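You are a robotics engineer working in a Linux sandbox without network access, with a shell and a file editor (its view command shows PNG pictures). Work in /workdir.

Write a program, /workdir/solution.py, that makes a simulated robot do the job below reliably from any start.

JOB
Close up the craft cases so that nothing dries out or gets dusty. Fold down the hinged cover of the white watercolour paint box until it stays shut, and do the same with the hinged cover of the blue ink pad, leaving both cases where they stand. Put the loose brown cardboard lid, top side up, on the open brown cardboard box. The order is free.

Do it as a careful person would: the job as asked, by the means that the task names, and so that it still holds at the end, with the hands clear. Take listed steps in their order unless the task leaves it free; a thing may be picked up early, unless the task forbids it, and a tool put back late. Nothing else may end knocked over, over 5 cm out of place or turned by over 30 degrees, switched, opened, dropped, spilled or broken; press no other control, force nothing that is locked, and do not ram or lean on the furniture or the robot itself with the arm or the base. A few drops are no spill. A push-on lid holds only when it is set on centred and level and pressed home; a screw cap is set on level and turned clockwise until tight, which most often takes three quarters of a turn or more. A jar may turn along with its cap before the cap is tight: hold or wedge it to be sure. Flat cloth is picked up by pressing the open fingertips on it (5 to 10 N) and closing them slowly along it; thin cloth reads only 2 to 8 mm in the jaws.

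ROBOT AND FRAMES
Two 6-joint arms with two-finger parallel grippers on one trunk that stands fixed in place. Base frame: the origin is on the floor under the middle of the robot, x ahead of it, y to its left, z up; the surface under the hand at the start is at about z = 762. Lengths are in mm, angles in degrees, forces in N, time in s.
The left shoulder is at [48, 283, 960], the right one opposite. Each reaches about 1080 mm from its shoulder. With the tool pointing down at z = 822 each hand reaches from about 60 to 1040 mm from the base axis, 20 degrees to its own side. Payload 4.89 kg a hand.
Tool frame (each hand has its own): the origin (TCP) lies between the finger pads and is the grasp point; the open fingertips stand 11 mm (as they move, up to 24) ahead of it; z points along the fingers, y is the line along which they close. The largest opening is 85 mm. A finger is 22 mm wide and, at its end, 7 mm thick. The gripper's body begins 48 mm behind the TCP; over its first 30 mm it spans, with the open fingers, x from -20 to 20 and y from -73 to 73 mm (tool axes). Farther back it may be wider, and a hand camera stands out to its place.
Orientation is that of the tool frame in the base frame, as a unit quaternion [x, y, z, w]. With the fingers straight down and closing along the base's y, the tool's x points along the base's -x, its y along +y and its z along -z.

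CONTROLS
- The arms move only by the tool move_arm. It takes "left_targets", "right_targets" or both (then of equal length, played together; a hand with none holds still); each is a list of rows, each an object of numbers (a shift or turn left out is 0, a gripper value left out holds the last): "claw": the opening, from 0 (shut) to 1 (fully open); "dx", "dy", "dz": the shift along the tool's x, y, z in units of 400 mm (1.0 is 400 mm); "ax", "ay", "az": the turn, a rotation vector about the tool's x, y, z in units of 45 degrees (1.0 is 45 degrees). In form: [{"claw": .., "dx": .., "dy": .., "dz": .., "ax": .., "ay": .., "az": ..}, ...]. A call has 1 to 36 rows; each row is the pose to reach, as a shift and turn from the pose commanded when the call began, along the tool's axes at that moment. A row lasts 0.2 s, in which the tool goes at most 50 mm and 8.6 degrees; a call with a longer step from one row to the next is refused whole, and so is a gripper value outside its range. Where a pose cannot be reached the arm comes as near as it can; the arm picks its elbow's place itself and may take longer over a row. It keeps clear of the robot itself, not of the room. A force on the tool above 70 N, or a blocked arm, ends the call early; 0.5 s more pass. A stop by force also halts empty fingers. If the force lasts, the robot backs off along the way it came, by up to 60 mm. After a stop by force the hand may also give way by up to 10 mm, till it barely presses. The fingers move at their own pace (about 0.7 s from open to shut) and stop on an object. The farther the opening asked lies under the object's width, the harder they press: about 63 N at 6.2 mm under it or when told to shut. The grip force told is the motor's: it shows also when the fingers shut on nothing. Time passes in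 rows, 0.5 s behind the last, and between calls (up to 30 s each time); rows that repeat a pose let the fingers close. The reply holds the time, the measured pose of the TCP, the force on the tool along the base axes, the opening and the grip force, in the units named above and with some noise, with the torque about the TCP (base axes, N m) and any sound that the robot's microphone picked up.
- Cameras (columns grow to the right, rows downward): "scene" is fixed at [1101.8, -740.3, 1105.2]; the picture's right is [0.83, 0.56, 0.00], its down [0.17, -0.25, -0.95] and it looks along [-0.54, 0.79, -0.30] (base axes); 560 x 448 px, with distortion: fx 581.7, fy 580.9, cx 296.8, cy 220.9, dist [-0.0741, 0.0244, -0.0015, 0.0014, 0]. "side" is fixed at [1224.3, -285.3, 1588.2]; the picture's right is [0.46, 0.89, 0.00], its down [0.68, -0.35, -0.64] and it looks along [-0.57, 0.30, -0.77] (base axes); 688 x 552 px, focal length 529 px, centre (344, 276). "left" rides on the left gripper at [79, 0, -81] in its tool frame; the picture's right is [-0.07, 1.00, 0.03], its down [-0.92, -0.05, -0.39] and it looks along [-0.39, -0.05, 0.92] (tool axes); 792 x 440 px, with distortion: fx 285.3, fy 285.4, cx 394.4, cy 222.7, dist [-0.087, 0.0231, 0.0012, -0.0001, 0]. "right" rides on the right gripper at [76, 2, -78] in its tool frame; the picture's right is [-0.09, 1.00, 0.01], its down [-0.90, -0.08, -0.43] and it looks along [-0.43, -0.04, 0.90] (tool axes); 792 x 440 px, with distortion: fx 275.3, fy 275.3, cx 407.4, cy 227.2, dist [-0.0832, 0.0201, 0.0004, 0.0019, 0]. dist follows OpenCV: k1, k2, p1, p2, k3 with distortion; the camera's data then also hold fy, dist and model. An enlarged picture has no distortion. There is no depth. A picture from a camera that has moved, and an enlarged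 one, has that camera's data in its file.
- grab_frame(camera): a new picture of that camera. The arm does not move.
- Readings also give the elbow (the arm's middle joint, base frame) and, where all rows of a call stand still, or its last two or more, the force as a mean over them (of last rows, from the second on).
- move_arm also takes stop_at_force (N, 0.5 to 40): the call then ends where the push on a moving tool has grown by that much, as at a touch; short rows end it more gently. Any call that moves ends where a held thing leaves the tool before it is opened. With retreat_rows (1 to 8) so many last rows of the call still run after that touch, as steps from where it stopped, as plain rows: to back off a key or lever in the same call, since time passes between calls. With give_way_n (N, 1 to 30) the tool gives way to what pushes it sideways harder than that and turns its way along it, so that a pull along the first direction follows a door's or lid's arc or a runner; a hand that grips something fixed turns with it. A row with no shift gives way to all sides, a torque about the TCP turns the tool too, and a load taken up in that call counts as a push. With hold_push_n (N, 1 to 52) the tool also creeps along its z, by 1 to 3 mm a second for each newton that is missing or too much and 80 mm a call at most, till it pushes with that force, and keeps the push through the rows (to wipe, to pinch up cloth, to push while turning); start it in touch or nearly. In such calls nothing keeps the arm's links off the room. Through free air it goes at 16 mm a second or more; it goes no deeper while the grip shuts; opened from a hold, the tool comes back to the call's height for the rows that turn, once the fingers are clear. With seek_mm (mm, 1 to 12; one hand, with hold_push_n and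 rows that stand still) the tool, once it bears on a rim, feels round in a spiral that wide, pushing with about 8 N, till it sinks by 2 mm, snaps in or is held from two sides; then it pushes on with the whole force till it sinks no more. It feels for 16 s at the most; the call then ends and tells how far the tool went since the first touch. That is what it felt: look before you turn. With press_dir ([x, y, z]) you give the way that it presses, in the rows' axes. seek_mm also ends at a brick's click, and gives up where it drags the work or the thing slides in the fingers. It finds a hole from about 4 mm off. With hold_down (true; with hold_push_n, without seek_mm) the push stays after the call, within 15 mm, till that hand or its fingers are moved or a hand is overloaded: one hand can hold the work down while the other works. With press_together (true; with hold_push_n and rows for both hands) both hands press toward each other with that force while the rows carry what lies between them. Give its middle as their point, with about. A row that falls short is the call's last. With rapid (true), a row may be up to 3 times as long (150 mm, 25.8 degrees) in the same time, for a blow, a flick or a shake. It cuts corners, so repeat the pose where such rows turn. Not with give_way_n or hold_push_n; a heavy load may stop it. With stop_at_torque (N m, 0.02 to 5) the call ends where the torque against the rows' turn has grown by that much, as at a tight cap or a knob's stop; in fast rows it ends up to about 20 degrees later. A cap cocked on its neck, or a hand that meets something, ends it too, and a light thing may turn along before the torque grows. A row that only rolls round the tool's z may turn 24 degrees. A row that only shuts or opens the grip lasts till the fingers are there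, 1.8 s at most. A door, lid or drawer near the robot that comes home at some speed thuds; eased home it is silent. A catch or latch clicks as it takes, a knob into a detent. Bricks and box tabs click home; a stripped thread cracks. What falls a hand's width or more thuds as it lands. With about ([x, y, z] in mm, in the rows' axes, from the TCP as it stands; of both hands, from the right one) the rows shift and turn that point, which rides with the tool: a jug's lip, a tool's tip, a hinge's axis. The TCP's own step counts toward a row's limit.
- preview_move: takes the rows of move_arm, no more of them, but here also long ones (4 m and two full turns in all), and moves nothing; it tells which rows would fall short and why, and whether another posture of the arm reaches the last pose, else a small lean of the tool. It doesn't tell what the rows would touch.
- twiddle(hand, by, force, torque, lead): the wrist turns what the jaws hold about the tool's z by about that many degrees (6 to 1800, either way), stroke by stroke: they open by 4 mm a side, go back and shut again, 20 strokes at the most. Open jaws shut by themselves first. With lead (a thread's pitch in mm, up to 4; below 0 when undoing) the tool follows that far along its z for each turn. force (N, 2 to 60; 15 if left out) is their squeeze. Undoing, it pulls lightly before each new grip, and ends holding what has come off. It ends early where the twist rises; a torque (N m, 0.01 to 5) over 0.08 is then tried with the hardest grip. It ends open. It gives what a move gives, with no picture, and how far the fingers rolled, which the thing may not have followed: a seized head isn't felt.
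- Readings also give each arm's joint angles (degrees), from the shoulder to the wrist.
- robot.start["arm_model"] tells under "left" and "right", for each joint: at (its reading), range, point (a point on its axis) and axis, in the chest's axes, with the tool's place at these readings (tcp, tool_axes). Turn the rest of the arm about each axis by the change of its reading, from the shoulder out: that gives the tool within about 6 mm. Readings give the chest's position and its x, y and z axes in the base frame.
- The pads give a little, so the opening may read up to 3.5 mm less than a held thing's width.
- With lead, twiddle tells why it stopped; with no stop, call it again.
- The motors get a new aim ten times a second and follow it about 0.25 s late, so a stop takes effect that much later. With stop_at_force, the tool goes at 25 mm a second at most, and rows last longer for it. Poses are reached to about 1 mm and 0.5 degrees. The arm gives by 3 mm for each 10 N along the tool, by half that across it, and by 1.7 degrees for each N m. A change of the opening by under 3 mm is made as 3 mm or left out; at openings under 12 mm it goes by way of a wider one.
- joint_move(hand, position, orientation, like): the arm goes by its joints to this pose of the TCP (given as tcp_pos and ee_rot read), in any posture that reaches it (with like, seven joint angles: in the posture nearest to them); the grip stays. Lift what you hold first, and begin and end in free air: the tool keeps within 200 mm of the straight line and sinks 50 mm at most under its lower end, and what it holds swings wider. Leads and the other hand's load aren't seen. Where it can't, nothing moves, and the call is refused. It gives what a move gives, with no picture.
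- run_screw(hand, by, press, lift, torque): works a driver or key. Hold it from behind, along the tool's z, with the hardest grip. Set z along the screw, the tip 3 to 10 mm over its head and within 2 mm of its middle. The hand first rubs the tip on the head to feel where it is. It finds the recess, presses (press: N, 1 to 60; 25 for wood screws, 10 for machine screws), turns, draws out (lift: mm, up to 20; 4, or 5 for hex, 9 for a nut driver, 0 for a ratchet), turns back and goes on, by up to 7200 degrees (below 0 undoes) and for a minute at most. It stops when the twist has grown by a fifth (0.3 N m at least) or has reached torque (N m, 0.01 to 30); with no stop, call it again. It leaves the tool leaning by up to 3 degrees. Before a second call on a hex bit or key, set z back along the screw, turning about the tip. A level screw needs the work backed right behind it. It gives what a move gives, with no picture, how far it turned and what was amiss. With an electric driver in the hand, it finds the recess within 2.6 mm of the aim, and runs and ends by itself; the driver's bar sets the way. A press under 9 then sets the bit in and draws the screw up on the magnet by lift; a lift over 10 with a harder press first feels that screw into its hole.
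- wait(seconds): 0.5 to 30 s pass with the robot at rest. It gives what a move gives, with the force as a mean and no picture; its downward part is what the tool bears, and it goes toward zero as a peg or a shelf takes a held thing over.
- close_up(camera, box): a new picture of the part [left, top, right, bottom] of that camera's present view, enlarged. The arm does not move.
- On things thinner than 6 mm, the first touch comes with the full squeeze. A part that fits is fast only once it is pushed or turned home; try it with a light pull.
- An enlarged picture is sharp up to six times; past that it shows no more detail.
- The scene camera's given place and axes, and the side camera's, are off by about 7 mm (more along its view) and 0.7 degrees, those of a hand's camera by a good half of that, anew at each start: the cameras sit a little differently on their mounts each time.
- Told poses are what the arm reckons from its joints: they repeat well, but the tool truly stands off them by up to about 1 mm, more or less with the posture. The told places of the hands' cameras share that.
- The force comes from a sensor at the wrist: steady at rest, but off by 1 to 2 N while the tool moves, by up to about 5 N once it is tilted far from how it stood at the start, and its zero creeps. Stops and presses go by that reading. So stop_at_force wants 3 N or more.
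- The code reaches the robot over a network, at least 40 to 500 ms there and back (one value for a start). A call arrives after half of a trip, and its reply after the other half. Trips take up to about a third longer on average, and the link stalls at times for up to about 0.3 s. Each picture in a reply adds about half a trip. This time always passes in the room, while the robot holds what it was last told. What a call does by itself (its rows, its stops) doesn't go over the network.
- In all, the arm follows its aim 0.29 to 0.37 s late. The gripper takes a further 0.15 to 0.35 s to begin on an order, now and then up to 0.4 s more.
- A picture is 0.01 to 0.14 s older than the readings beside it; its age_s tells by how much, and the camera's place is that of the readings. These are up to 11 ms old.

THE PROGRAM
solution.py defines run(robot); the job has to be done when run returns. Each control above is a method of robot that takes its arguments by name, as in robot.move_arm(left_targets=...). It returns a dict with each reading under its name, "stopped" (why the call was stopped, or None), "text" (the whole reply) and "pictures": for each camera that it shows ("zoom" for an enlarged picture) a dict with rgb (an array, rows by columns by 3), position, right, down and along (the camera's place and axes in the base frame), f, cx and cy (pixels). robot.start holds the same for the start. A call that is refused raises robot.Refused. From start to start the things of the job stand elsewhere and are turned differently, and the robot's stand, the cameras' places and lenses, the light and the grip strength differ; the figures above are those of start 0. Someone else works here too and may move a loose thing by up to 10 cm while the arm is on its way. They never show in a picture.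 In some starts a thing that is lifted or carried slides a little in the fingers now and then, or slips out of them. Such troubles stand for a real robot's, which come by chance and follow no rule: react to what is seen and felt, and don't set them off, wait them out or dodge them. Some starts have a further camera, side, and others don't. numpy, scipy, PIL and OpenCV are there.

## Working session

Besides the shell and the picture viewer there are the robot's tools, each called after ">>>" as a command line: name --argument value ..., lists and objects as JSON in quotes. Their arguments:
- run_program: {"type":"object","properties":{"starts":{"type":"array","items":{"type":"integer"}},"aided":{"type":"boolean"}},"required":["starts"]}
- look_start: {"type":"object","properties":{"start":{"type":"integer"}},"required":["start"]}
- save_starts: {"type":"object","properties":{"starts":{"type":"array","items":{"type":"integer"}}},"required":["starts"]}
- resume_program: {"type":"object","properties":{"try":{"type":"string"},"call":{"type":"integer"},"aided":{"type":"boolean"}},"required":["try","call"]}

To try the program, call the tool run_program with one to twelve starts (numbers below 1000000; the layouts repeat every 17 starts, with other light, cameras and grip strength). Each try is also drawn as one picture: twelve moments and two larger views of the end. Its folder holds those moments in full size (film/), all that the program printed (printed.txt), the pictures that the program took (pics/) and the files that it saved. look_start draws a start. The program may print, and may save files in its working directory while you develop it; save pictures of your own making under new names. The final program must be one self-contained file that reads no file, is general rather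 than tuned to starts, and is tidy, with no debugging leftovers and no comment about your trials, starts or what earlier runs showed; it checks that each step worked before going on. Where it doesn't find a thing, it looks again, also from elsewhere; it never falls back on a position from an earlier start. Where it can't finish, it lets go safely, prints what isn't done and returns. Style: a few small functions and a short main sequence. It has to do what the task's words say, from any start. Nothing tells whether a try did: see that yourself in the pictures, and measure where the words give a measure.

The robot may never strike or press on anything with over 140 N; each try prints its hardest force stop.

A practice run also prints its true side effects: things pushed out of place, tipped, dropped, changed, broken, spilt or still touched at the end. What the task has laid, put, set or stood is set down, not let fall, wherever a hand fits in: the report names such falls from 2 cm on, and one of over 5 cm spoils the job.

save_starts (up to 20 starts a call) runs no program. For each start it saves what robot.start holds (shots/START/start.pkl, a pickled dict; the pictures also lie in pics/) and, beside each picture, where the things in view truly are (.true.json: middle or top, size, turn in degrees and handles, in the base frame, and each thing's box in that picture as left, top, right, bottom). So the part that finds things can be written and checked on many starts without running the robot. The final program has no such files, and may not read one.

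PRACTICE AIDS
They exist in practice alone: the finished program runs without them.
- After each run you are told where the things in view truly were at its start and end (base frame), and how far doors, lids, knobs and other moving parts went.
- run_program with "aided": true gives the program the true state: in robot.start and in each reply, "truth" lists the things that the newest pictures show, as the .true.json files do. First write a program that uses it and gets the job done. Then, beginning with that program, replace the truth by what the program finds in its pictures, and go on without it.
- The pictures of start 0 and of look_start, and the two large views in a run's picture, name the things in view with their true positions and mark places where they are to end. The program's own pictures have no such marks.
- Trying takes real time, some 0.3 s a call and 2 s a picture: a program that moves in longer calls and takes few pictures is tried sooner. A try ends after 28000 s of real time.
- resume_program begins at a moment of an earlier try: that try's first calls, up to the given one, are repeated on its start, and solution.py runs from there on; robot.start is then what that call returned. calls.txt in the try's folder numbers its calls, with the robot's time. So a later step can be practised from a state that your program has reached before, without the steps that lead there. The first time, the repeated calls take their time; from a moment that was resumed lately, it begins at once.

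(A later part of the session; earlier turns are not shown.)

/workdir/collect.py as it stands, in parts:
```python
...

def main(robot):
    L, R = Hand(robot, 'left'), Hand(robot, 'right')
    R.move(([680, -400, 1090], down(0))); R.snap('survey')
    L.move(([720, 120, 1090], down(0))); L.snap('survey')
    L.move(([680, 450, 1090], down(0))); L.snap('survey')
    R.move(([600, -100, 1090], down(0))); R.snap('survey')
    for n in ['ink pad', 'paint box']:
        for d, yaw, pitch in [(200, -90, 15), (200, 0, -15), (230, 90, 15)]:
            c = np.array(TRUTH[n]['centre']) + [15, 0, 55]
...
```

```bash
cd /workdir && for s in 4 5 12 9 2; do echo "=== $s"; cat runs/011_start$s/log.txt | cut -c1-220; done
```

```text
=== 4
      before [([766.0, -333.0, 763.0], -91.0, 0), ([813.0, -334.0, 799.0], None, 100.2)]
in 28.4 [ 818.5 -333.3  827.2] err [-0.3  0.1  0. ] [0.1 0.2 0. ] F [-0.9, 0.2, 0.6] open 45.4 0.1  
bent 34.5 [ 773.8 -332.7  823.6] err [-0.  -0.2 -0.2] [ 0.1  0.1 -0.1] F [-0.9, 1.7, -0.4] open 12.2 0.0  
      bent [([769.0, -333.0, 763.0], -91.0, 0), ([791.0, -334.0, 798.0], None, 60.7)]
      out [([769.0, -333.0, 763.0], -91.0, 0), ([791.0, -334.0, 798.0], None, 60.7)]
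swept 45.5 [ 752.5 -332.1  811.2] err [ 0.4 -0.1 -0.1] [-0.2  0.1  0. ] F [0.3, 0.0, 0.8] open 0.0 26.0  
      swept [([769.0, -333.0, 763.0], -91.0, 0), ([769.0, -333.0, 772.0], None, 4.1)]
('press', 12) 51.2 [ 741.  -331.1  799. ] err [0. 0. 0.] [0. 0. 0.] F [-0.4, 0.3, 3.7] open 0.0 25.5  row 9 (right hand): the force on the tool chang 
      43.0 [([770.0, -333.0, 763.0], -91.0, 0), ([769.0, -333.0, 771.0], None, 2.9)]
('press', 25) 54.1 [ 741.5 -331.3  795.5] err [0. 0. 0.] [0. 0. 0.] F [-1.0, 0.7, 3.9] open 0.0 23.8  row 10 (right hand): the force on the tool chan click
      39.5 [([770.0, -333.0, 763.0], -91.0, 0), ([769.0, -333.0, 769.0], None, -0.0)]
      before [([772.0, -83.0, 762.0], -91.0, 0), ([819.0, -84.0, 798.0], None, 101.2)]
in 74.9 [824.3 -83.5 825.9] err [-0.4 -0.1 -1. ] [0.1 0.  0.1] F [-0.6, -0.1, 0.5] open 45.4 0.0  
bent 80.8 [778.7 -82.6 823.3] err [-0.6 -0.1 -0.6] [ 0.   0.2 -0.1] F [-1.1, 2.1, -0.4] open 12.2 0.1  
      bent [([774.0, -83.0, 762.0], -91.0, 0), ([796.0, -84.0, 798.0], None, 60.3)]
      out [([774.0, -83.0, 762.0], -91.0, 0), ([796.0, -84.0, 798.0], None, 60.3)]
swept 91.8 [757.3 -82.3 811.1] err [-0.8 -0.3 -0.9] [-0.1  0.1 -0.2] F [0.4, -0.2, 0.4] open 0.0 25.8  
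      swept [([774.0, -83.0, 762.0], -91.0, 0), ([773.0, -83.0, 772.0], None, 3.2)]
('press', 12) 97.6 [746.4 -82.  800. ] err [0. 0. 0.] [0. 0. 0.] F [-0.1, 0.2, 2.6] open 0.0 25.1  row 9 (right hand): the force on the tool chang 
      44.0 [([775.0, -83.0, 762.0], -91.0, 0), ([774.0, -83.0, 772.0], None, 3.2)]
('press', 25) 99.6 [746.9 -81.7 799.8] err [0. 0. 0.] [0. 0. 0.] F [0.0, -0.1, 6.3] open 0.0 24.8  row 6 (right hand): the force on the tool chang 
      43.799999999999955 [([776.0, -83.0, 762.0], -91.0, 0), ([775.0, -83.0, 772.0], None, 3.1)]
('press', 40) 103.0 [747.5 -81.5 799.8] err [0. 0. 0.] [0. 0. 0.] F [-0.7, -1.0, 6.9] open 0.0 23.9  row 11 (right hand): the force on the tool chan 
      43.799999999999955 [([777.0, -82.0, 762.0], -91.0, 0), ([775.0, -82.0, 772.0], None, 3.0)]
      cal [([780.0, 129.0, 776.0], -160.0, 0)]
      cal [([780.0, 129.0, 776.0], -160.0, 0)]
      cal [([780.0, 129.0, 776.0], -160.0, 0)]
      cal [([802.0, 303.0, 764.0], 9.0, 0)]
      cal [([802.0, 303.0, 764.0], 9.0, 0)]
      cal [([802.0, 303.0, 764.0], 9.0, 0)]
hover 133.4 [802.9 302.7 833.2] err [ 0.9 -0.3  0.2] [ 0.  -0.2  0.2] F [0.1, -0.6, 0.3] open 85.3 0.1  
       [([802.0, 303.0, 764.0], 9.0, 0)]
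hover 134.9 [803.1 302.7 795. ] err [ 1.1 -0.3  0. ] [ 0.  -0.2  0.2] F [0.2, -0.2, 0.2] open 85.3 0.0  
       [([802.0, 303.0, 764.0], 9.0, 0)]
touch 138.5 [802.8 302.4 767.5] err [0. 0. 0.] [0. 0. 0.] F [0.2, -0.6, 1.4] open 85.3 0.8  row 11 (left hand): the force on the tool chang 
tip 11.5
('grip', np.float64(77.6)) 142.7 [802.2 303.1 772.8] err [ 0.2  0.1 -0.2] [ 0.  -0.2 -0.3] F [0.2, -0.3, -0.1] open 78.5 0.2  
('grip', np.float64(77.2)) 146.3 [802.2 303.1 772.8] err [ 0.2  0.1 -0.2] [ 0.  -0.2 -0.3] F [0.1, -0.4, 0.1] open 78.1 1.3  
('grip', np.float64(76.8)) 149.9 [802.1 303.  772.9] err [ 0.1  0.  -0.1] [ 0.  -0.2 -0.3] F [0.3, -0.5, 0.0] open 78.1 2.8  
('grip', np.float64(76.4)) 153.6 [802.1 303.  773. ] err [0.1 0.  0. ] [ 0.  -0.2 -0.3] F [0.1, -0.2, 0.2] open 77.8 3.4  
lift 155.5 [802.1 303.1 820.8] err [ 0.1  0.1 -0.2] [ 0.  -0.2 -0.3] F [0.2, -0.9, -0.3] open 77.8 2.9  
       [([802.0, 303.0, 812.0], 9.0, 0), ([780.0, 129.0, 776.0], -160.0, 0)]
over 158.3 [812.1 141.6 820.5] err [-0.8  0.6 -0.5] [-0.1 -0.2 -0.3] F [0.6, -0.5, 0.2] open 77.8 2.6  
       [([812.0, 141.0, 812.0], 20.0, 0), ([780.0, 129.0, 776.0], -160.0, 0)]
over 160.1 [798.9 136.3 821.1] err [0.1 0.5 0.1] [-0.1  0.3 -0.3] F [0.6, -0.3, 0.0] open 77.8 2.8  
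       [([798.0, 136.0, 812.0], 20.0, 0), ([780.0, 129.0, 776.0], -160.0, 0)]
tilt 162.2 [771.1 134.  827.1] err [-0.7  1.  -0.2] [-0.   0.2 -0. ] F [0.6, -0.3, 0.2] open 77.8 3.4  
dip 164.0 [771.3 134.1 816.4] err [-0.5  1.1  0.1] [-0.   0.3 -0. ] F [0.3, -0.7, 0.5] open 77.8 3.1  
       [([772.0, 133.0, 807.0], 20.0, 9), ([780.0, 129.0, 776.0], -160.0, 0)]
hook 165.9 [779.9 129.3 815.9] err [-0.9  0.5 -0.4] [-0.   0.3 -0. ] F [0.0, -0.2, 0.1] open 78.1 3.4  
       [([780.0, 128.0, 808.0], 20.0, 7), ([781.0, 128.0, 776.0], -160.0, 0)]
level 168.1 [782.  128.1 807.2] err [-0.6  0.3  0.2] [ 0.   0.  -0.3] F [0.0, -0.3, 0.1] open 78.1 3.3  
       [([782.0, 128.0, 799.0], 20.0, 2), ([781.0, 128.0, 776.0], -160.0, 0)]
home 170.0 [782.  128.2 800.3] err [0. 0. 0.] [0. 0. 0.] F [0.1, -0.4, 0.8] open 78.1 4.7  row 6 (left hand): the force on the tool change 
       [([782.0, 128.0, 793.0], 20.0, 2), ([781.0, 128.0, 776.0], -160.0, 0)]
       [([782.0, 128.0, 792.0], 20.0, 0), ([781.0, 128.0, 776.0], -160.0, 0)]
=== 5
      before [([750.0, -326.0, 774.0], -89.0, 0), ([797.0, -325.0, 810.0], None, 100.2)]
in 25.9 [ 802.2 -324.4  837.8] err [-0.6  0.2 -0.4] [ 0.1 -0.   0.1] F [-0.7, 0.4, 0.4] open 45.1 0.0  
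bent 31.8 [ 757.  -325.5  834.9] err [-0.8  0.   0.1] [ 0. -0.  0.] F [1.3, 1.0, 2.1] open 12.4 0.0  
      bent [([753.0, -326.0, 774.0], -89.0, 0), ([775.0, -326.0, 809.0], None, 60.6)]
      out [([753.0, -326.0, 774.0], -89.0, 0), ([775.0, -326.0, 809.0], None, 60.6)]
swept 42.8 [ 736.  -326.3  822.3] err [-0.1 -0.3  0. ] [ 0.1 -0.2 -0. ] F [0.2, -0.2, 0.1] open 0.0 51.3  
      swept [([753.0, -326.0, 774.0], -89.0, 0), ([752.0, -326.0, 783.0], None, 4.1)]
('press', 12) 48.2 [ 724.8 -326.3  809.8] err [0. 0. 0.] [0. 0. 0.] F [0.1, -0.1, 2.8] open 0.0 50.8  row 10 (right hand): the force on the tool chan 
      42.799999999999955 [([753.0, -326.0, 774.0], -89.0, 0), ([752.0, -326.0, 782.0], None, 3.1)]
('press', 25) 50.7 [ 725.1 -326.5  807.9] err [0. 0. 0.] [0. 0. 0.] F [-0.1, 0.7, 1.5] open 0.0 51.2  row 9 (right hand): the force on the tool chang 
      40.89999999999998 [([753.0, -327.0, 774.0], -89.0, 0), ([752.0, -327.0, 781.0], None, 1.3)]
SHORT [ 725.5 -326.7  805.8] [ 725.  -326.2  789. ] []
('press', 40) 53.5 [ 725.5 -326.7  805.8] err [0. 0. 0.] [0. 0. 0.] F [-6.3, -0.8, 36.4] open 0.0 58.7  click
      38.799999999999955 [([754.0, -327.0, 774.0], -89.0, 0), ([753.0, -327.0, 780.0], None, -0.0)]
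SHORT [ 724.6 -326.3  869.5] [ 725.  -326.2  887. ] []
      before [([744.0, -76.0, 772.0], -89.0, 0), ([785.0, -75.0, 804.0], None, 100.2)]
in 74.1 [790.1 -76.  826.7] err [ 0.1 -0.3 -0.7] [-0.2 -0.   0.1] F [-0.3, 0.2, 0.6] open 45.1 0.1  
bent 79.8 [751.5 -77.1 824.7] err [-0.3 -0.7 -0.4] [-0.4  0.2  0.1] F [1.3, 0.3, 1.5] open 12.0 0.1  
      bent [([749.0, -76.0, 772.0], -89.0, 0), ([767.0, -76.0, 804.0], None, 60.0)]
      out [([749.0, -76.0, 772.0], -89.0, 0), ([767.0, -76.0, 804.0], None, 59.9)]
swept 89.5 [734.8 -76.7 817.6] err [ 0.   0.1 -1.1] [-0.2 -0.   0.2] F [0.0, 0.3, -0.1] open 0.0 53.7  
      swept [([749.0, -76.0, 772.0], -89.0, 0), ([748.0, -76.0, 782.0], None, 4.7)]
('press', 12) 94.9 [724.1 -77.6 808.9] err [0. 0. 0.] [0. 0. 0.] F [0.5, 0.0, 2.5] open 0.0 53.4  row 10 (right hand): the force on the tool chan 
      41.89999999999998 [([749.0, -76.0, 772.0], -89.0, 0), ([748.0, -76.0, 781.0], None, 3.6)]
('press', 25) 97.3 [724.1 -77.5 808.7] err [0. 0. 0.] [0. 0. 0.] F [-0.2, -0.2, 4.3] open 0.0 58.0  row 9 (right hand): the force on the tool chang 
      41.700000000000045 [([749.0, -76.0, 772.0], -89.0, 0), ([748.0, -76.0, 781.0], None, 3.6)]
('press', 40) 100.6 [724.5 -77.2 808.6] err [0. 0. 0.] [0. 0. 0.] F [-1.3, -1.0, 7.5] open 0.0 58.9  row 11 (right hand): the force on the tool chan 
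      41.60000000000002 [([749.0, -76.0, 772.0], -89.0, 0), ([749.0, -76.0, 781.0], None, 3.5)]
      cal [([741.0, 208.0, 787.0], 82.0, 0)]
      cal [([741.0, 208.0, 787.0], 82.0, 0)]
      cal [([741.0, 208.0, 787.0], 82.0, 0)]
      cal [([631.0, 419.0, 775.0], 3.0, 0)]
      cal [([631.0, 419.0, 775.0], 3.0, 0)]
      cal [([631.0, 419.0, 775.0], 3.0, 0)]
hover 128.5 [631.3 418.9 844.3] err [ 0.3 -0.1  0.3] [ 0.   0.  -0.1] F [0.2, 0.0, 0.1] open 85.3 0.0  
       [([631.0, 419.0, 775.0], 3.0, 0)]
hover 129.9 [630.8 418.6 806.2] err [-0.2 -0.4  0.2] [-0.   0.1 -0.1] F [0.3, -0.4, 0.3] open 85.3 0.1  
       [([631.0, 419.0, 775.0], 3.0, 0)]
touch 133.3 [631.4 418.8 777.6] err [0. 0. 0.] [0. 0. 0.] F [0.1, -0.2, 0.4] open 85.3 0.0  row 11 (left hand): the force on the tool chang 
tip 10.600000000000023
('grip', np.float64(77.6)) 137.5 [630.7 418.3 783.9] err [-0.3 -0.7 -0.1] [0.  0.  0.3] F [0.4, 0.0, -0.3] open 78.3 0.0  
('grip', np.float64(77.2)) 141.0 [630.7 418.3 784. ] err [-0.3 -0.7  0. ] [0.  0.  0.3] F [0.5, -0.1, -0.5] open 77.7 1.7  
('grip', np.float64(76.8)) 144.4 [630.7 418.3 783.9] err [-0.3 -0.7 -0.1] [0.  0.  0.3] F [0.5, -0.2, -0.2] open 77.9 1.6  
('grip', np.float64(76.4)) 147.4 [630.7 418.3 784. ] err [-0.3 -0.7  0. ] [0.  0.  0.3] F [0.4, 0.2, -0.2] open 77.7 3.8  
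lift 149.3 [630.6 418.7 832. ] err [-0.4 -0.3  0. ] [0.  0.  0.3] F [0.3, 0.1, -0.3] open 77.7 3.6  
       [([631.0, 419.0, 823.0], 3.0, 0), ([741.0, 208.0, 787.0], 82.0, 0)]
over 153.0 [736.  173.3 832.2] err [-0.1 -0.   0.2] [ 0.1  0.1 -0. ] F [0.3, -0.1, -0.4] open 77.7 3.4  
       [([736.0, 173.0, 823.0], -98.0, 0), ([741.0, 208.0, 787.0], 82.0, 0)]
over 154.3 [738.4 187.9 831.7] err [ 0.2 -0.3 -0.3] [-0.2  0.   0.1] F [0.1, -0.2, -0.3] open 77.7 4.3  
       [([738.0, 187.0, 823.0], -98.0, 0), ([741.0, 208.0, 787.0], 82.0, 0)]
tilt 156.3 [748.4 213.4 838.6] err [0.1 0.1 0.3] [0.  0.2 0.1] F [0.4, -0.6, -0.9] open 77.7 4.5  
dip 157.9 [748.8 213.6 827.4] err [0.5 0.3 0.1] [0.  0.  0.2] F [0.6, -0.2, 0.0] open 77.7 3.5  
       [([747.0, 212.0, 818.0], -98.0, 9), ([741.0, 208.0, 787.0], 82.0, 0)]
hook 159.8 [740.6 207.3 827.6] err [ 0.2 -0.1  0.3] [-0.1  0.1  0.2] F [0.7, -0.2, -0.9] open 77.7 4.0  
       [([739.0, 206.0, 819.0], -98.0, 9), ([739.0, 206.0, 787.0], 82.0, 0)]
level 161.8 [738.7 206.7 818.1] err [-0.   0.4  0.1] [-0.2  0.   0.5] F [0.3, 0.2, -0.2] open 77.7 3.8  
       [([739.0, 206.0, 809.0], -98.0, 0), ([739.0, 206.0, 787.0], 82.0, 0)]
home 163.9 [739.1 206.9 810.8] err [0. 0. 0.] [0. 0. 0.] F [0.2, -0.4, 0.5] open 77.9 5.8  row 7 (left hand): the force on the tool change 
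       [([739.0, 206.0, 803.0], -98.0, 0), ([739.0, 206.0, 787.0], 82.0, 0)]
       [([739.0, 206.0, 803.0], -98.0, 0), ([739.0, 206.0, 787.0], 82.0, 0)]
=== 12
      before [([727.0, -369.0, 763.0], -93.0, 0), ([773.0, -371.0, 799.0], None, 100.2)]
in 22.8 [ 779.4 -370.8  827.1] err [-0.4 -0.1 -0.1] [-0.1  0.2 -0.1] F [0.4, -0.2, -0.2] open 45.1 0.1  
bent 28.5 [ 734.8 -369.4  823.8] err [-0.  -0.5  0. ] [ 0.1  0.1 -0.1] F [0.2, 0.1, -0.5] open 12.5 0.0  
      bent [([730.0, -369.0, 763.0], -92.0, 0), ([752.0, -370.0, 799.0], None, 61.0)]
      out [([730.0, -369.0, 763.0], -92.0, 0), ([752.0, -370.0, 799.0], None, 61.0)]
swept 38.8 [ 713.6 -367.8  811.4] err [0.4 0.2 0.1] [ 0.1  0.1 -0.1] F [-0.3, -0.4, -0.1] open 0.0 50.1  
      swept [([730.0, -369.0, 763.0], -92.0, 0), ([729.0, -369.0, 772.0], None, 4.1)]
('press', 12) 43.5 [ 701.8 -367.5  799. ] err [0. 0. 0.] [0. 0. 0.] F [0.3, 0.5, 2.4] open 0.0 50.1  row 10 (right hand): the force on the tool chan 
      43.0 [([730.0, -369.0, 763.0], -92.0, 0), ([729.0, -369.0, 771.0], None, 3.1)]
('press', 25) 45.8 [ 702.1 -368.1  795.7] err [0. 0. 0.] [0. 0. 0.] F [0.1, 0.4, -0.2] open 0.0 49.3  row 8 (right hand): the force on the tool chang click
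      39.700000000000045 [([730.0, -369.0, 763.0], -92.0, 0), ([729.0, -369.0, 770.0], None, -0.0)]
      before [([738.0, -119.0, 762.0], -93.0, 0), ([780.0, -121.0, 795.0], None, 100.3)]
in 63.7 [ 784.4 -120.3  819.5] err [-1.1  0.4  0.2] [-0.1 -0.   0.4] F [0.2, -0.3, 0.2] open 45.1 0.1  
bent 69.3 [ 744.1 -118.5  817.5] err [-1.7  0.6  0.7] [-0.2 -0.4  0.2] F [0.2, -0.4, -0.2] open 12.5 0.1  
      bent [([740.0, -120.0, 762.0], -92.0, 0), ([760.0, -120.0, 795.0], None, 61.5)]
      out [([740.0, -120.0, 762.0], -92.0, 0), ([760.0, -120.0, 795.0], None, 61.5)]
swept 78.1 [ 726.5 -118.1  809.2] err [-1.4  0.3  0. ] [-0.3 -0.3  0. ] F [0.0, -0.1, -0.6] open 0.0 48.1  
      swept [([740.0, -120.0, 762.0], -92.0, 0), ([739.0, -120.0, 772.0], None, 4.5)]
('press', 12) 83.1 [ 716.6 -117.5  798.2] err [0. 0. 0.] [0. 0. 0.] F [1.1, -0.5, 2.0] open 0.0 48.1  row 10 (right hand): the force on the tool chan 
      42.200000000000045 [([742.0, -119.0, 762.0], -92.0, 0), ([741.0, -119.0, 771.0], None, 3.5)]
('press', 25) 85.4 [ 716.6 -117.7  797.9] err [0. 0. 0.] [0. 0. 0.] F [-1.2, -0.2, 6.1] open 0.0 48.3  row 9 (right hand): the force on the tool chang 
      41.89999999999998 [([742.0, -119.0, 762.0], -92.0, 0), ([741.0, -119.0, 771.0], None, 3.4)]
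('press', 40) 88.3 [ 717.1 -117.7  797.7] err [0. 0. 0.] [0. 0. 0.] F [0.9, 0.6, 6.0] open 0.0 56.7  row 10 (right hand): the force on the tool chan 
      41.700000000000045 [([743.0, -120.0, 762.0], -92.0, 0), ([742.0, -120.0, 771.0], None, 3.4)]
      cal [([612.0, -79.0, 776.0], 27.0, 0)]
      cal [([612.0, -79.0, 776.0], 27.0, 0)]
      cal [([612.0, -79.0, 776.0], 27.0, 0)]
      cal [([699.0, 158.0, 764.0], 152.0, 0)]
      cal [([699.0, 158.0, 764.0], 152.0, 0)]
      cal [([699.0, 158.0, 764.0], 152.0, 0)]
hover 114.3 [699.2 157.4 832.6] err [ 0.2 -0.6 -0.4] [ 0.2 -0.1 -0.1] F [-0.5, 0.0, 0.6] open 85.1 0.1  
       [([699.0, 158.0, 764.0], 152.0, 0)]
hover 115.3 [699.3 157.9 795.4] err [ 0.3 -0.1  0.4] [ 0.1 -0.  -0. ] F [0.1, 0.2, 0.5] open 85.1 0.0  
       [([699.0, 158.0, 764.0], 152.0, 0)]
touch 118.3 [699.4 157.7 767.5] err [0. 0. 0.] [0. 0. 0.] F [0.2, -0.1, 1.3] open 85.1 0.1  row 11 (left hand): the force on the tool chang 
tip 11.5
('grip', np.float64(77.6)) 121.9 [699.1 157.6 772.2] err [ 0.1 -0.4 -0.8] [ 0.1 -0.  -0.1] F [-0.3, 0.0, 0.2] open 78.4 0.1  
('grip', np.float64(77.2)) 125.1 [699.1 157.6 772.3] err [ 0.1 -0.4 -0.7] [ 0.1 -0.  -0.1] F [-0.2, 0.1, 0.2] open 77.6 1.4  
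('grip', np.float64(76.8)) 127.8 [699.1 157.6 772.3] err [ 0.1 -0.4 -0.7] [ 0.1 -0.  -0.1] F [-0.3, 0.0, 0.3] open 78.1 0.6  
('grip', np.float64(76.4)) 130.7 [699.1 157.6 772.4] err [ 0.1 -0.4 -0.6] [ 0.1 -0.  -0.1] F [-0.1, 0.0, 0.6] open 77.6 3.7  
lift 132.4 [698.9 157.6 820.9] err [-0.1 -0.4 -0.1] [ 0.1 -0.  -0.1] F [-0.3, 0.0, 0.7] open 77.6 3.8  
       [([699.0, 158.0, 812.0], 152.0, 0), ([612.0, -79.0, 776.0], 27.0, 0)]
over 135.2 [643.4 -63.1 820.7] err [ 0.2  0.  -0.3] [0.3 0.2 0.2] F [-0.1, -0.2, 0.2] open 77.6 3.8  
       [([643.0, -63.0, 812.0], -153.0, 0), ([612.0, -79.0, 776.0], 27.0, 0)]
over 136.2 [630.9 -70.2 820.6] err [ 1.1 -0.3 -0.4] [0.2 0.1 0.1] F [0.4, 0.2, 0.5] open 77.6 3.5  
       [([631.0, -70.0, 812.0], -153.0, 0), ([612.0, -79.0, 776.0], 27.0, 0)]
tilt 137.8 [604.2 -75.9 827.9] err [0.8 0.1 0.6] [-0.2  0.1  0.4] F [-0.5, -0.1, 0.6] open 77.6 3.7  
dip 139.3 [604.1 -76.1 816.6] err [ 0.7 -0.1  0.3] [-0.1  0.2  0.4] F [0.0, 0.1, 1.3] open 77.6 3.6  
       [([605.0, -76.0, 808.0], -153.0, 9), ([612.0, -79.0, 776.0], 27.0, 0)]
hook 141.0 [613.3 -79.4 816.5] err [ 0.5 -0.3  0.2] [-0.1  0.2  0.4] F [-0.6, 0.1, 0.6] open 77.6 4.1  
       [([614.0, -80.0, 808.0], -153.0, 9), ([615.0, -80.0, 776.0], 27.0, 0)]
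level 142.9 [615.2 -79.5 806.9] err [ 0.5  0.4 -0.1] [-0.1 -0.1 -0. ] F [-0.3, -0.2, 0.5] open 78.1 5.0  
       [([615.0, -79.0, 798.0], -153.0, 2), ([615.0, -80.0, 776.0], 27.0, 0)]
home 144.4 [615.4 -79.6 801.6] err [0. 0. 0.] [0. 0. 0.] F [-0.5, 0.2, 0.9] open 78.1 6.0  row 5 (left hand): the force on the tool change 
       [([616.0, -79.0, 793.0], -153.0, 1), ([615.0, -80.0, 776.0], 27.0, 0)]
       [([616.0, -79.0, 792.0], -153.0, 0), ([615.0, -80.0, 776.0], 27.0, 0)]
=== 9
      before [([729.0, -383.0, 767.0], -94.0, 0), ([775.0, -387.0, 803.0], None, 100.2)]
in 25.8 [ 781.3 -387.2  831. ] err [-0.5  0.2 -0.2] [-0.2 -0.  -0.1] F [0.1, 0.1, 0.4] open 45.2 0.1  
bent 31.4 [ 737.2 -383.8  828.1] err [0.3 0.  0.3] [-0.2  0.  -0.1] F [0.5, 0.7, 0.0] open 12.5 0.0  
      bent [([733.0, -384.0, 767.0], -95.0, 0), ([754.0, -385.0, 802.0], None, 60.4)]
      out [([733.0, -384.0, 767.0], -95.0, 0), ([754.0, -385.0, 802.0], None, 60.4)]
swept 41.3 [ 715.4 -381.9  814.7] err [ 0.1  0.2 -0.6] [-0.1  0.1 -0.2] F [0.2, 0.2, 0.8] open 0.0 60.0  
      swept [([733.0, -384.0, 767.0], -95.0, 0), ([732.0, -384.0, 776.0], None, 4.0)]
('press', 12) 46.4 [ 705.  -381.1  800. ] err [0. 0. 0.] [0. 0. 0.] F [-0.2, 0.1, 3.2] open 0.0 64.7  row 11 (right hand): the force on the tool chan click
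      40.0 [([734.0, -384.0, 767.0], -95.0, 0), ([733.0, -384.0, 773.0], None, -0.0)]
      before [([748.0, -134.0, 766.0], -94.0, 0), ([792.0, -138.0, 800.0], None, 100.5)]
in 64.4 [ 797.  -138.3  825.9] err [-1.2  0.1 -0.3] [ 0.2 -0.2  0.2] F [0.3, -0.3, 1.0] open 45.2 0.0  
bent 70.0 [ 754.4 -134.8  822.7] err [-2.   0.2 -0.7] [ 0.   0.1 -0. ] F [0.4, 0.5, 0.4] open 12.5 0.1  
      bent [([750.0, -134.0, 766.0], -94.0, 0), ([770.0, -136.0, 800.0], None, 59.7)]
      out [([750.0, -134.0, 766.0], -94.0, 0), ([770.0, -136.0, 800.0], None, 59.7)]
swept 78.8 [ 735.2 -133.2  813.8] err [-1.9  0.3 -0.2] [ 0.3 -0.2  0.1] F [0.0, -0.3, 1.4] open 0.0 57.6  
      swept [([751.0, -134.0, 766.0], -94.0, 0), ([750.0, -134.0, 775.0], None, 3.5)]
('press', 12) 83.6 [ 725.1 -132.3  803.2] err [0. 0. 0.] [0. 0. 0.] F [0.0, -0.2, 3.9] open 0.0 57.4  row 9 (right hand): the force on the tool chang 
      43.200000000000045 [([751.0, -134.0, 766.0], -94.0, 0), ([750.0, -134.0, 775.0], None, 3.1)]
('press', 25) 86.1 [ 725.9 -132.6  799.9] err [0. 0. 0.] [0. 0. 0.] F [0.0, 0.7, 4.5] open 0.0 63.8  row 10 (right hand): the force on the tool chan click
      39.89999999999998 [([752.0, -135.0, 766.0], -94.0, 0), ([751.0, -135.0, 773.0], None, -0.0)]
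      cal [([804.0, 106.0, 780.0], -16.0, 0)]
      cal [([804.0, 106.0, 780.0], -16.0, 0)]
      cal [([804.0, 106.0, 780.0], -16.0, 0)]
      cal [([733.0, 422.0, 768.0], 2.0, 0)]
      cal [([733.0, 422.0, 768.0], 2.0, 0)]
      cal [([733.0, 422.0, 768.0], 2.0, 0)]
hover 115.3 [732.6 421.8 836.6] err [-0.4 -0.2 -0.4] [ 0.2 -0.1  0.2] F [0.1, -0.1, 0.3] open 85.3 0.0  
       [([733.0, 422.0, 768.0], 2.0, 0)]
hover 116.4 [732.4 422.1 799.2] err [-0.6  0.1  0.2] [ 0.2 -0.1  0.2] F [-0.2, 0.1, 0.1] open 85.3 0.1  
       [([733.0, 422.0, 768.0], 2.0, 0)]
touch 119.5 [732.  422.2 770.7] err [0. 0. 0.] [0. 0. 0.] F [0.0, 0.3, 0.8] open 85.3 0.6  row 11 (left hand): the force on the tool chang 
tip 10.700000000000045
('grip', np.float64(77.6)) 123.2 [732.8 421.9 776.7] err [-0.2 -0.1 -0.3] [-0.3  0.2  0.2] F [0.1, -0.1, -0.3] open 78.5 0.0  
('grip', np.float64(77.2)) 126.2 [732.8 421.9 776.8] err [-0.2 -0.1 -0.2] [-0.2  0.2  0.2] F [0.3, 0.2, -0.3] open 77.5 1.8  
('grip', np.float64(76.8)) 129.0 [732.8 421.9 776.8] err [-0.2 -0.1 -0.2] [-0.2  0.2  0.2] F [0.3, 0.0, -0.5] open 78.0 0.8  
('grip', np.float64(76.4)) 132.2 [732.9 421.9 777.1] err [0. 0. 0.] [0. 0. 0.] F [0.2, 0.2, 0.1] open 76.7 0.1  row 1 (left hand): the held thing left the tool crack
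('grip', np.float64(76.0)) 135.0 [732.9 421.9 777.2] err [0.  0.  0.1] [ 0.  -0.1  0. ] F [0.1, -0.1, 0.0] open 76.7 0.0  
lift 136.7 [733.1 421.9 824.6] err [ 0.1 -0.1 -0.4] [-0.2  0.1  0.2] F [-0.1, -0.5, -1.0] open 76.7 0.0  
       [([733.0, 421.0, 768.0], 2.0, 0), ([804.0, 106.0, 780.0], -16.0, 0)]
over 140.3 [837.2  95.7 825. ] err [-0.4 -0.7  0. ] [ 0.3 -0.   0.1] F [-0.3, 0.0, -0.4] open 76.7 0.0  
       [([733.0, 421.0, 768.0], 2.0, 0), ([804.0, 106.0, 780.0], -16.0, 0)]
over 141.4 [823.  100.8 825. ] err [-0.2  0.3  0. ] [ 0.2 -0.1  0.1] F [0.4, 0.2, -0.2] open 76.7 0.1  
       [([733.0, 421.0, 768.0], 2.0, 0), ([804.0, 106.0, 780.0], -16.0, 0)]
tilt 143.0 [799.5 114.6 832.2] err [-0.2  0.6  0.9] [0.  0.  0.1] F [0.7, 0.0, -0.2] open 76.7 0.1  
dip 144.5 [799.7 114.1 820.4] err [-0.   0.1  0.1] [0.1 0.2 0.1] F [0.1, 0.2, 0.8] open 76.7 0.0  
       [([733.0, 421.0, 768.0], 2.0, 0), ([804.0, 106.0, 780.0], -16.0, 0)]
hook 146.2 [804.2 104.6 819.9] err [-0.3 -0.8 -0.4] [0.1 0.2 0.1] F [-0.2, 0.6, 0.4] open 76.7 0.1  
       [([733.0, 421.0, 768.0], 2.0, 0), ([804.0, 106.0, 780.0], -16.0, 0)]
level 148.1 [805.3 103.3 811.1] err [-0.1 -0.2  0.1] [-0.  -0.3  0.3] F [0.5, 0.4, 0.0] open 76.7 0.1  
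       [([733.0, 421.0, 768.0], 2.0, 0), ([804.0, 106.0, 780.0], -16.0, 0)]
home 150.2 [805.3 103.2 797.3] err [-0.1 -0.3  0.3] [-0.  -0.3  0.3] F [0.1, 0.0, 0.2] open 76.7 0.0  
       [([733.0, 421.0, 768.0], 2.0, 0), ([804.0, 106.0, 780.0], -16.0, 0)]
       [([733.0, 421.0, 768.0], 2.0, 0), ([804.0, 106.0, 780.0], -16.0, 0)]
=== 2
      before [([804.0, -280.0, 776.0], -85.0, 0), ([851.0, -276.0, 812.0], None, 100.2)]
in 31.9 [ 856.5 -275.1  840.2] err [-0.3  0.5  0. ] [0.1 0.1 0.1] F [-1.2, -0.3, 0.8] open 45.2 0.0  
bent 38.1 [ 811.5 -278.8  836.7] err [-0.4  0.4 -0.1] [ 0.1 -0.1 -0. ] F [-1.1, 0.4, 0.9] open 12.5 0.2  
      bent [([807.0, -279.0, 776.0], -85.0, 0), ([829.0, -277.0, 811.0], None, 60.9)]
      out [([807.0, -279.0, 776.0], -85.0, 0), ([829.0, -277.0, 811.0], None, 60.9)]
swept 48.9 [ 789.7 -280.   824.5] err [-0.6  0.9  0.2] [-0.2 -0.2  0. ] F [-0.1, -0.1, 0.9] open 0.0 20.4  
      swept [([807.0, -279.0, 776.0], -85.0, 0), ([806.0, -279.0, 784.0], None, 3.2)]
('press', 12) 55.4 [ 779.  -281.3  808.2] err [0. 0. 0.] [0. 0. 0.] F [-0.6, -0.1, 2.0] open 0.0 18.7  row 11 (right hand): the force on the tool chan click
      39.200000000000045 [([808.0, -279.0, 776.0], -85.0, 0), ([807.0, -279.0, 782.0], None, -0.0)]
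      before [([783.0, -30.0, 774.0], -85.0, 0), ([823.0, -27.0, 806.0], None, 100.2)]
in 77.0 [828.5 -27.6 829.5] err [-0.5 -0.9  0.1] [ 0.1 -0.3 -0. ] F [0.0, 0.4, 0.8] open 44.8 0.1  
bent 83.1 [791.  -30.8 827.5] err [ 0.1 -1.   0.4] [-0.   0.2  0.1] F [-0.3, 0.7, -0.1] open 12.0 0.0  
      bent [([787.0, -30.0, 774.0], -86.0, 0), ([806.0, -29.0, 806.0], None, 60.8)]
      out [([787.0, -30.0, 774.0], -86.0, 0), ([806.0, -29.0, 806.0], None, 60.2)]
swept 93.0 [773.3 -31.6 820.3] err [-0.6 -0.5 -0.4] [-0.1 -0.3 -0.2] F [0.2, -0.1, 1.0] open 0.0 21.4  
      swept [([787.0, -30.0, 774.0], -86.0, 0), ([786.0, -31.0, 784.0], None, 4.4)]
('press', 12) 99.5 [764.1 -32.1 807.3] err [0. 0. 0.] [0. 0. 0.] F [-0.4, -0.2, 1.8] open 0.0 16.5  row 12 (right hand): the force on the tool chan click
      38.299999999999955 [([789.0, -30.0, 774.0], -86.0, 0), ([787.0, -30.0, 781.0], None, -0.0)]
      cal [([647.0, -20.0, 789.0], -177.0, 0)]
      cal [([647.0, -20.0, 789.0], -177.0, 0)]
      cal [([647.0, -20.0, 789.0], -177.0, 0)]
      cal [([704.0, 306.0, 777.0], -85.0, 0)]
      cal [([704.0, 306.0, 777.0], -85.0, 0)]
      cal [([704.0, 306.0, 777.0], -85.0, 0)]
hover 133.8 [703.8 304.4 845.6] err [-0.2 -1.6 -0.4] [-0.1 -0.1  0.1] F [-0.2, -0.1, 0.5] open 85.3 0.1  
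       [([704.0, 306.0, 777.0], -85.0, 0)]
hover 135.5 [704.1 305.5 808.1] err [ 0.1 -0.5  0.1] [-0.2 -0.   0.1] F [-0.6, 0.3, 0.1] open 85.3 0.1  
       [([704.0, 306.0, 777.0], -85.0, 0)]
touch 139.2 [703.8 305.3 779.5] err [0. 0. 0.] [0. 0. 0.] F [-0.5, -0.6, 0.7] open 85.3 0.4  row 11 (left hand): the force on the tool chang 
tip 10.5
('grip', np.float64(77.6)) 144.4 [704.4 305.9 785.7] err [ 0.4 -0.1 -0.3] [-0.2 -0.  -0.1] F [-0.2, 0.3, -0.2] open 78.4 0.1  
('grip', np.float64(77.2)) 148.0 [704.4 305.9 785.7] err [ 0.4 -0.1 -0.3] [-0.2 -0.  -0.1] F [-0.8, 0.1, -0.1] open 78.0 0.9  
('grip', np.float64(76.8)) 151.5 [704.3 305.9 785.8] err [ 0.3 -0.1 -0.2] [-0.2 -0.  -0.1] F [-0.1, 0.1, 0.3] open 77.6 2.0  
('grip', np.float64(76.4)) 154.9 [704.3 305.9 785.9] err [ 0.3 -0.1 -0.1] [-0.2 -0.  -0.1] F [-0.3, 0.0, 0.2] open 77.6 2.5  
('grip', np.float64(76.0)) 158.2 [704.3 305.9 786. ] err [ 0.3 -0.1  0. ] [-0.2 -0.  -0.1] F [-0.6, 0.2, 0.2] open 77.6 3.0  
lift 160.1 [703.8 306.2 833.7] err [-0.2  0.2 -0.3] [-0.2 -0.  -0.1] F [-0.4, -0.3, -0.1] open 77.6 2.5  
       [([704.0, 306.0, 825.0], -85.0, 0), ([647.0, -20.0, 789.0], -177.0, 0)]
over 163.0 [691.6 121.3 832.9] err [0. 0. 0.] [0. 0. 0.] F [-0.4, 0.2, -0.2] open 76.4 0.2  row 8 (left hand): the held thing left the tool 
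       [([698.0, 207.0, 777.0], -58.0, 0), ([647.0, -20.0, 789.0], -177.0, 0)]
over 165.8 [666.3 -19.5 833.3] err [-0.7 -0.5 -0.7] [ 0.2  0.1 -0.1] F [-0.3, -0.1, -0.1] open 76.4 0.0  
       [([698.0, 207.0, 777.0], -58.0, 0), ([647.0, -20.0, 789.0], -177.0, 0)]
tilt 168.2 [640.  -14.  840.6] err [-0.4 -0.2  0.3] [ 0.3 -0.2 -0.3] F [-0.8, -0.1, -0.5] open 76.4 0.0  
dip 169.9 [639.9 -14.1 829.4] err [-0.5 -0.3  0.1] [ 0.4 -0.1 -0.3] F [-0.5, 0.1, 0.0] open 76.4 0.1  
       [([698.0, 207.0, 777.0], -58.0, 0), ([647.0, -20.0, 789.0], -177.0, 0)]
hook 171.8 [647.2 -21.  829.1] err [-0.5 -0.6 -0.2] [ 0.4 -0.1 -0.3] F [-1.1, -0.5, 0.1] open 76.4 0.1  
       [([698.0, 207.0, 777.0], -58.0, 0), ([647.0, -20.0, 789.0], -177.0, 0)]
level 174.0 [648.4 -22.  820. ] err [-0.7 -0.1  0. ] [ 0.2 -0.2 -0. ] F [-0.4, 0.5, 0.3] open 76.4 0.0  
       [([698.0, 207.0, 777.0], -58.0, 0), ([647.0, -20.0, 789.0], -177.0, 0)]
home 176.3 [649.2 -22.3 805.6] err [ 0.1 -0.4 -0.4] [ 0.1 -0.3 -0. ] F [-0.9, 0.0, -0.1] open 76.4 0.0  
       [([698.0, 207.0, 777.0], -58.0, 0), ([647.0, -20.0, 789.0], -177.0, 0)]
       [([698.0, 207.0, 777.0], -58.0, 0), ([647.0, -20.0, 789.0], -177.0, 0)]
```

```bash
cd /workdir && sed -n 1,5p runs/011_start9/calls.txt | cut -c1-200; grep -n "" runs/011_start9/calls.txt | sed -n 60,90p | cut -c1-160; echo; grep -n "" runs/011_start5/calls.txt | sed -n 40,56p | cut -c1-160
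```

```text
1 1.5 s move_arm
2 1.6 s grab_frame
3 3.3 s move_arm
4 3.4 s grab_frame
5 6.0 s move_arm
60:60 101.3 s grab_frame
61:61 104.5 s move_arm
62:62 104.5 s grab_frame
63:63 107.9 s move_arm
64:64 107.9 s grab_frame
65:65 111.2 s move_arm
66:66 111.3 s grab_frame
67:67 115.3 s move_arm
68:68 115.4 s grab_frame
69:69 116.4 s move_arm
70:70 116.5 s grab_frame
71:71 119.5 s move_arm
72:72 120.4 s move_arm
73:73 121.9 s move_arm
74:74 123.2 s move_arm
75:75 124.7 s move_arm
76:76 126.2 s move_arm
77:77 127.7 s move_arm
78:78 129.0 s move_arm
79:79 130.6 s move_arm
80:80 132.2 s move_arm
81:81 133.7 s move_arm
82:82 135.0 s move_arm
83:83 136.7 s move_arm
84:84 136.8 s grab_frame
85:85 140.3 s move_arm
86:86 140.4 s grab_frame
87:87 141.4 s move_arm
88:88 141.4 s grab_frame
89:89 143.0 s move_arm
90:90 144.5 s move_arm

40:40 71.0 s move_arm
41:41 71.1 s grab_frame
42:42 74.1 s move_arm
43:43 75.6 s move_arm
44:44 79.8 s move_arm
45:45 81.3 s move_arm
46:46 83.3 s move_arm
47:47 85.4 s move_arm
48:48 89.5 s move_arm
49:49 90.7 s move_arm
50:50 90.9 s grab_frame
51:51 92.3 s move_arm
52:52 94.9 s move_arm
53:53 97.3 s move_arm
54:54 100.6 s move_arm
55:55 101.9 s move_arm
56:56 102.1 s grab_frame
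```

```bash
cd /workdir && cat > solution.py <<'EOF'
import numpy as np
def log(*a): print(*a, file=open('log.txt', 'a'))
def run(robot):
    def go(o, n=1):
        r = robot.move_arm(left_targets=[{'claw': o / 85}] * n)
        return r
    for o in (77.4, 77.2, 77.0, 76.8, 76.6, 76.4, 76.2, 76.0, 75.6):
        out = []
        for k in range(8):
            go(o + 3.2)
            r = go(o)
            out.append((r['left_opening'], r['left_finger_force'], r.get('heard', '')))
            if r.get('heard') or r['stopped']:
                log(o, out, r['stopped']); return
        log(o, out)
EOF
```

```text
(no output)
```

>>> resume_program --try "011_start9" --call 72

```text
start 9: the program ran to its end; ended at 270 s after 98 calls; force stops 0; side effects: box lid broken; the hand isn't clear of box lid; picture: runs/012_start9/film.png
truly, at the start (base frame, mm): gift box lid middle [733.0, 422.0, 768.0], turned 2.0 degrees; gift box middle [804.0, 106.0, 780.0], turned -16.0 degrees; ink pad lid middle [775.0, -387.0, 803.0], turned to 100.2 degrees (shut 0.0, open 180.0); paint box lid middle [792.0, -138.0, 800.0], turned to 100.5 degrees (shut 0.0, open 180.0); ink pad middle [729.0, -383.0, 767.0], turned -94.0 degrees; paper circle middle [870.0, -545.0, 760.0], its own corners [[852.0, -524.0, 760.0], [849.0, -562.0, 760.0], [887.0, -565.0, 760.0], [890.0, -527.0, 760.0]], 100% lying open; glue cap middle [941.0, -470.0, 834.0], turned -94.0 degrees; glue stick middle [941.0, -470.0, 803.0], turned -94.0 degrees; paper slip middle [850.0, -664.0, 760.0], its own corners [[814.0, -611.0, 760.0], [813.0, -716.0, 760.0], [887.0, -717.0, 760.0], [888.0, -612.0, 760.0]], 100% lying open; glue stick knob middle [941.0, -470.0, 766.0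], turned to -0.0 degrees (shut 0.0, open 360.0); paint box middle [748.0, -134.0, 766.0], turned -94.0 degrees
truly, at the end (base frame, mm): gift box lid middle [732.0, 422.0, 768.0], turned 2.0 degrees; gift box middle [804.0, 106.0, 780.0], turned -16.0 degrees; ink pad lid middle [733.0, -384.0, 773.0], turned to -0.0 degrees (shut 0.0, open 180.0); paint box lid middle [751.0, -135.0, 773.0], turned to -0.0 degrees (shut 0.0, open 180.0); felt pen middle [896.0, 264.0, 766.0], turned -176.0 degrees; ink pad middle [734.0, -384.0, 767.0], turned -95.0 degrees; pen cap middle [900.0, 210.0, 766.0], turned -176.0 degrees; lamp switch middle [1016.0, 443.0, 787.0], turned to 12.0 degrees (shut -12.0, open 12.0); peg's sprung half middle [1002.0, 296.0, 770.0], turned to -0.0 degrees (shut 0.0, open 14.0); clothes peg middle [1000.0, 302.0, 764.0], turned -73.0 degrees; work lamp middle [1031.0, 482.0, 911.0], turned -68.0 degrees; glue cap middle [941.0, -470.0, 834.0], turned -94.0 degrees; paint box middle [752.0, -135.0, 766.0], turned -94.0 degrees; paper circle middle [870.0, -545.0, 760.0], its own corners [[852.0, -524.0, 760.0], [849.0, -562.0, 760.0], [887.0, -565.0, 760.0], [890.0, -527.0, 760.0]], 100% lying open; peg's sprung half middle [1107.0, 290.0, 770.0], turned to -0.0 degrees (shut 0.0, open 14.0); clothes peg middle [1112.0, 293.0, 764.0], turned -149.0 degrees
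truly, parts that move: ink pad lid turns from 0 (shut) to 180 (open) degrees: 100.2 at the start, -0 to 100.2 on the way, -0 at the end; paint box lid turns from 0 (shut) to 180 (open) degrees: 100.5 at the start, -0 to 100.6 on the way, -0 at the end; glue stick knob turns from 0 (shut) to 360 (open) degrees: -0 at the start, -0 to -0 on the way, -0 at the end; lamp head turns from -20 (shut) to 70 (open) degrees: 27.6 at the start, 27.6 to 27.6 on the way, 27.6 at the end; peg's sprung half turns from 0 (shut) to 14 (open) degrees: -0 at the start, -0 to -0 on the way, -0 at the end; peg's sprung half turns from 0 (shut) to 14 (open) degrees: -0 at the start, -0 to -0 on the way, -0 at the end; peg's sprung half turns from 0 (shut) to 14 (open) degrees: -0 at the start, -0 to -0 on the way, -0 at the end; lamp switch turns from -12 (shut) to 12 (open) degrees: 12 at the start, 12 to 12 on the way, 12 at the end
```

```bash
cd /workdir && cat runs/012_start9/log.txt; cat runs/012_start9/printed.txt | head
```

```text
77.4 [(77.5, 1.3, ''), (78.0, 0.9, ''), (78.0, 1.0, ''), (78.0, 1.0, ''), (78.0, 0.7, ''), (78.0, 0.2, ''), (78.0, 0.2, ''), (78.0, 0.1, '')]
77.2 [(77.5, 2.4, ''), (77.5, 1.5, ''), (77.5, 1.2, ''), (78.0, 0.5, ''), (78.0, 1.0, ''), (78.0, 0.0, ''), (78.0, 0.4, ''), (78.0, 0.0, '')]
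77.0 [(77.5, 2.8, ''), (77.5, 0.9, ''), (77.5, 1.0, ''), (78.0, 0.8, ''), (77.5, 3.1, ''), (77.5, 1.6, ''), (77.5, 1.7, ''), (78.0, 1.1, '')]
76.8 [(77.5, 3.7, ''), (77.5, 2.2, ''), (77.5, 0.8, ''), (77.2, 3.9, ''), (77.5, 1.9, ''), (77.5, 1.4, ''), (77.5, 1.0, ''), (77.5, 3.9, '')]
76.6 [(77.5, 2.2, ''), (77.2, 4.6, ''), (77.5, 2.2, ''), (77.5, 2.4, ''), (77.2, 4.1, ''), (77.5, 2.4, ''), (77.5, 1.5, ''), (77.2, 3.6, '')]
76.4 [(77.5, 2.9, ''), (77.2, 4.1, ''), (77.5, 2.5, ''), (77.2, 4.6, ''), (77.5, 2.8, ''), (77.2, 4.8, ''), (77.5, 2.9, ''), (77.2, 5.3, '')]
76.2 [(77.2, 0.8, 'crack')] None
```

```bash
cd /workdir && python - <<'EOF'
src=open('collect.py').read()
head=src[:src.index('def main(robot):')]
open('head.py','w').write(head)
open('solution.py','w').write(head+'''
def run(robot):
    st = dict(robot.start); 
    def go(rows, **kw):
        r = robot.move_arm(right_targets=rows, **kw)
        g = robot.grab_frame(camera='right')
        t = {t['name']: t for t in g['truth']}
        log(kw, r['time'], r['right_tcp_pos'], r['right_contact_force'], r['right_moment'], r['stopped'], r.get('heard'), t['paint box lid']['now'], t['paint box']['centre'])
        return r, t
    r, t = go([{'dz': k / 400} for k in range(2, 16, 2)], stop_at_force=3)
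    log(t['paint box lid'])
    for f in (20, 30, 38, 45, 52):
        r, t = go([{}] * 8, hold_push_n=f)
        log(r['text'][:300])
        if t['paint box lid']['now'] < 1: break
    go([{'dz': -0.1}, {'dz': -0.2}])
''')
EOF
```

```text
(no output)
```

>>> resume_program --try "011_start5" --call 51 --aided true

```text
start 5: the program ran to its end; ended at 110 s after 14 calls; force stops 0; side effects: none; picture: runs/013_start5/film.png
truly, at the start (base frame, mm): gift box lid middle [631.0, 419.0, 775.0], turned 3.0 degrees; gift box middle [741.0, 208.0, 787.0], turned 82.0 degrees; ink pad lid middle [797.0, -325.0, 810.0], turned to 100.2 degrees (shut 0.0, open 180.0); paint box lid middle [785.0, -75.0, 804.0], turned to 100.2 degrees (shut 0.0, open 180.0); ink pad middle [750.0, -326.0, 774.0], turned -89.0 degrees; paint box middle [744.0, -76.0, 772.0], turned -89.0 degrees; pen cap middle [861.0, 282.0, 773.0], turned -170.0 degrees; felt pen middle [851.0, 335.0, 773.0], turned -170.0 degrees; glue cap middle [970.0, -391.0, 841.0], turned -89.0 degrees; peg's sprung half middle [960.0, 286.0, 777.0], turned to -0.0 degrees (shut 0.0, open 14.0); clothes peg middle [959.0, 292.0, 771.0], turned -82.0 degrees; glue stick middle [970.0, -391.0, 810.0], turned -89.0 degrees; paper circle middle [907.0, -473.0, 767.0], its own corners [[887.0, -454.0, 767.0], [888.0, -492.0, 767.0], [926.0, -491.0, 767.0], [925.0, -453.0, 767.0]], 100% lying open
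truly, at the end (base frame, mm): gift box lid middle [631.0, 419.0, 775.0], turned 3.0 degrees; gift box middle [741.0, 208.0, 787.0], turned 82.0 degrees; ink pad lid middle [752.0, -327.0, 780.0], turned to -0.0 degrees (shut 0.0, open 180.0); paint box lid middle [749.0, -76.0, 781.0], turned to 3.7 degrees (shut 0.0, open 180.0); paint box middle [750.0, -76.0, 772.0], turned -89.0 degrees; folded paper strip middle [966.0, -53.0, 770.0], its own corners [[860.0, -83.0, 767.0], [1012.0, -59.0, 769.0], [1043.0, -25.0, 770.0], [858.0, -55.0, 767.0]], 94% lying open; ink pad middle [753.0, -327.0, 774.0], turned -89.0 degrees; folded paper strip middle [1030.0, 18.0, 772.0], its own corners [[1025.0, 102.0, 770.0], [1010.0, -61.0, 769.0], [1040.0, -25.0, 769.0], [1059.0, 125.0, 767.0]], 94% lying open; paper strip middle [1013.0, -216.0, 767.0], its own corners [[1103.0, -96.0, 768.0], [906.0, -319.0, 767.0], [924.0, -337.0, 767.0], [1121.0, -113.0, 768.0]], 100% lying open; paper strip middle [1007.0, 88.0, 768.0], its own corners [[1156.0, 80.0, 768.0], [862.0, 122.0, 769.0], [858.0, 96.0, 768.0], [1151.0, 54.0, 768.0]], 100% lying open; paper strip middle [1010.0, 98.0, 767.0], its own corners [[1158.0, 112.0, 769.0], [861.0, 107.0, 767.0], [862.0, 81.0, 768.0], [1159.0, 90.0, 769.0]], 100% lying open; paper strip middle [1009.0, 126.0, 767.0], its own corners [[1158.0, 140.0, 768.0], [861.0, 136.0, 768.0], [861.0, 110.0, 768.0], [1158.0, 114.0, 768.0]], 100% lying open; paper strip middle [1057.0, 63.0, 768.0], its own corners [[1203.0, 36.0, 768.0], [919.0, 119.0, 771.0], [912.0, 90.0, 770.0], [1196.0, 8.0, 768.0]], 100% lying open; paper strip middle [1009.0, 152.0, 768.0], its own corners [[1157.0, 164.0, 768.0], [860.0, 162.0, 769.0], [861.0, 136.0, 768.0], [1158.0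, 142.0, 767.0]], 100% lying open; felt pen middle [851.0, 335.0, 773.0], turned -170.0 degrees; paper strip middle [1069.0, -194.0, 767.0], its own corners [[1159.0, -76.0, 768.0], [959.0, -296.0, 768.0], [979.0, -313.0, 767.0], [1178.0, -94.0, 767.0]], 100% lying open
truly, parts that move: ink pad lid turns from 0 (shut) to 180 (open) degrees: 100.2 at the start, -0 to 101.1 on the way, -0 at the end; paint box lid turns from 0 (shut) to 180 (open) degrees: 100.2 at the start, 2.2 to 100.2 on the way, 3.7 at the end; peg's sprung half turns from 0 (shut) to 14 (open) degrees: -0 at the start, -0 to -0 on the way, -0 at the end; glue stick knob turns from 0 (shut) to 360 (open) degrees: -0 at the start, -0 to -0 on the way, -0 at the end; lamp switch turns from -12 (shut) to 12 (open) degrees: 12 at the start, 12 to 12 on the way, 12 at the end
```

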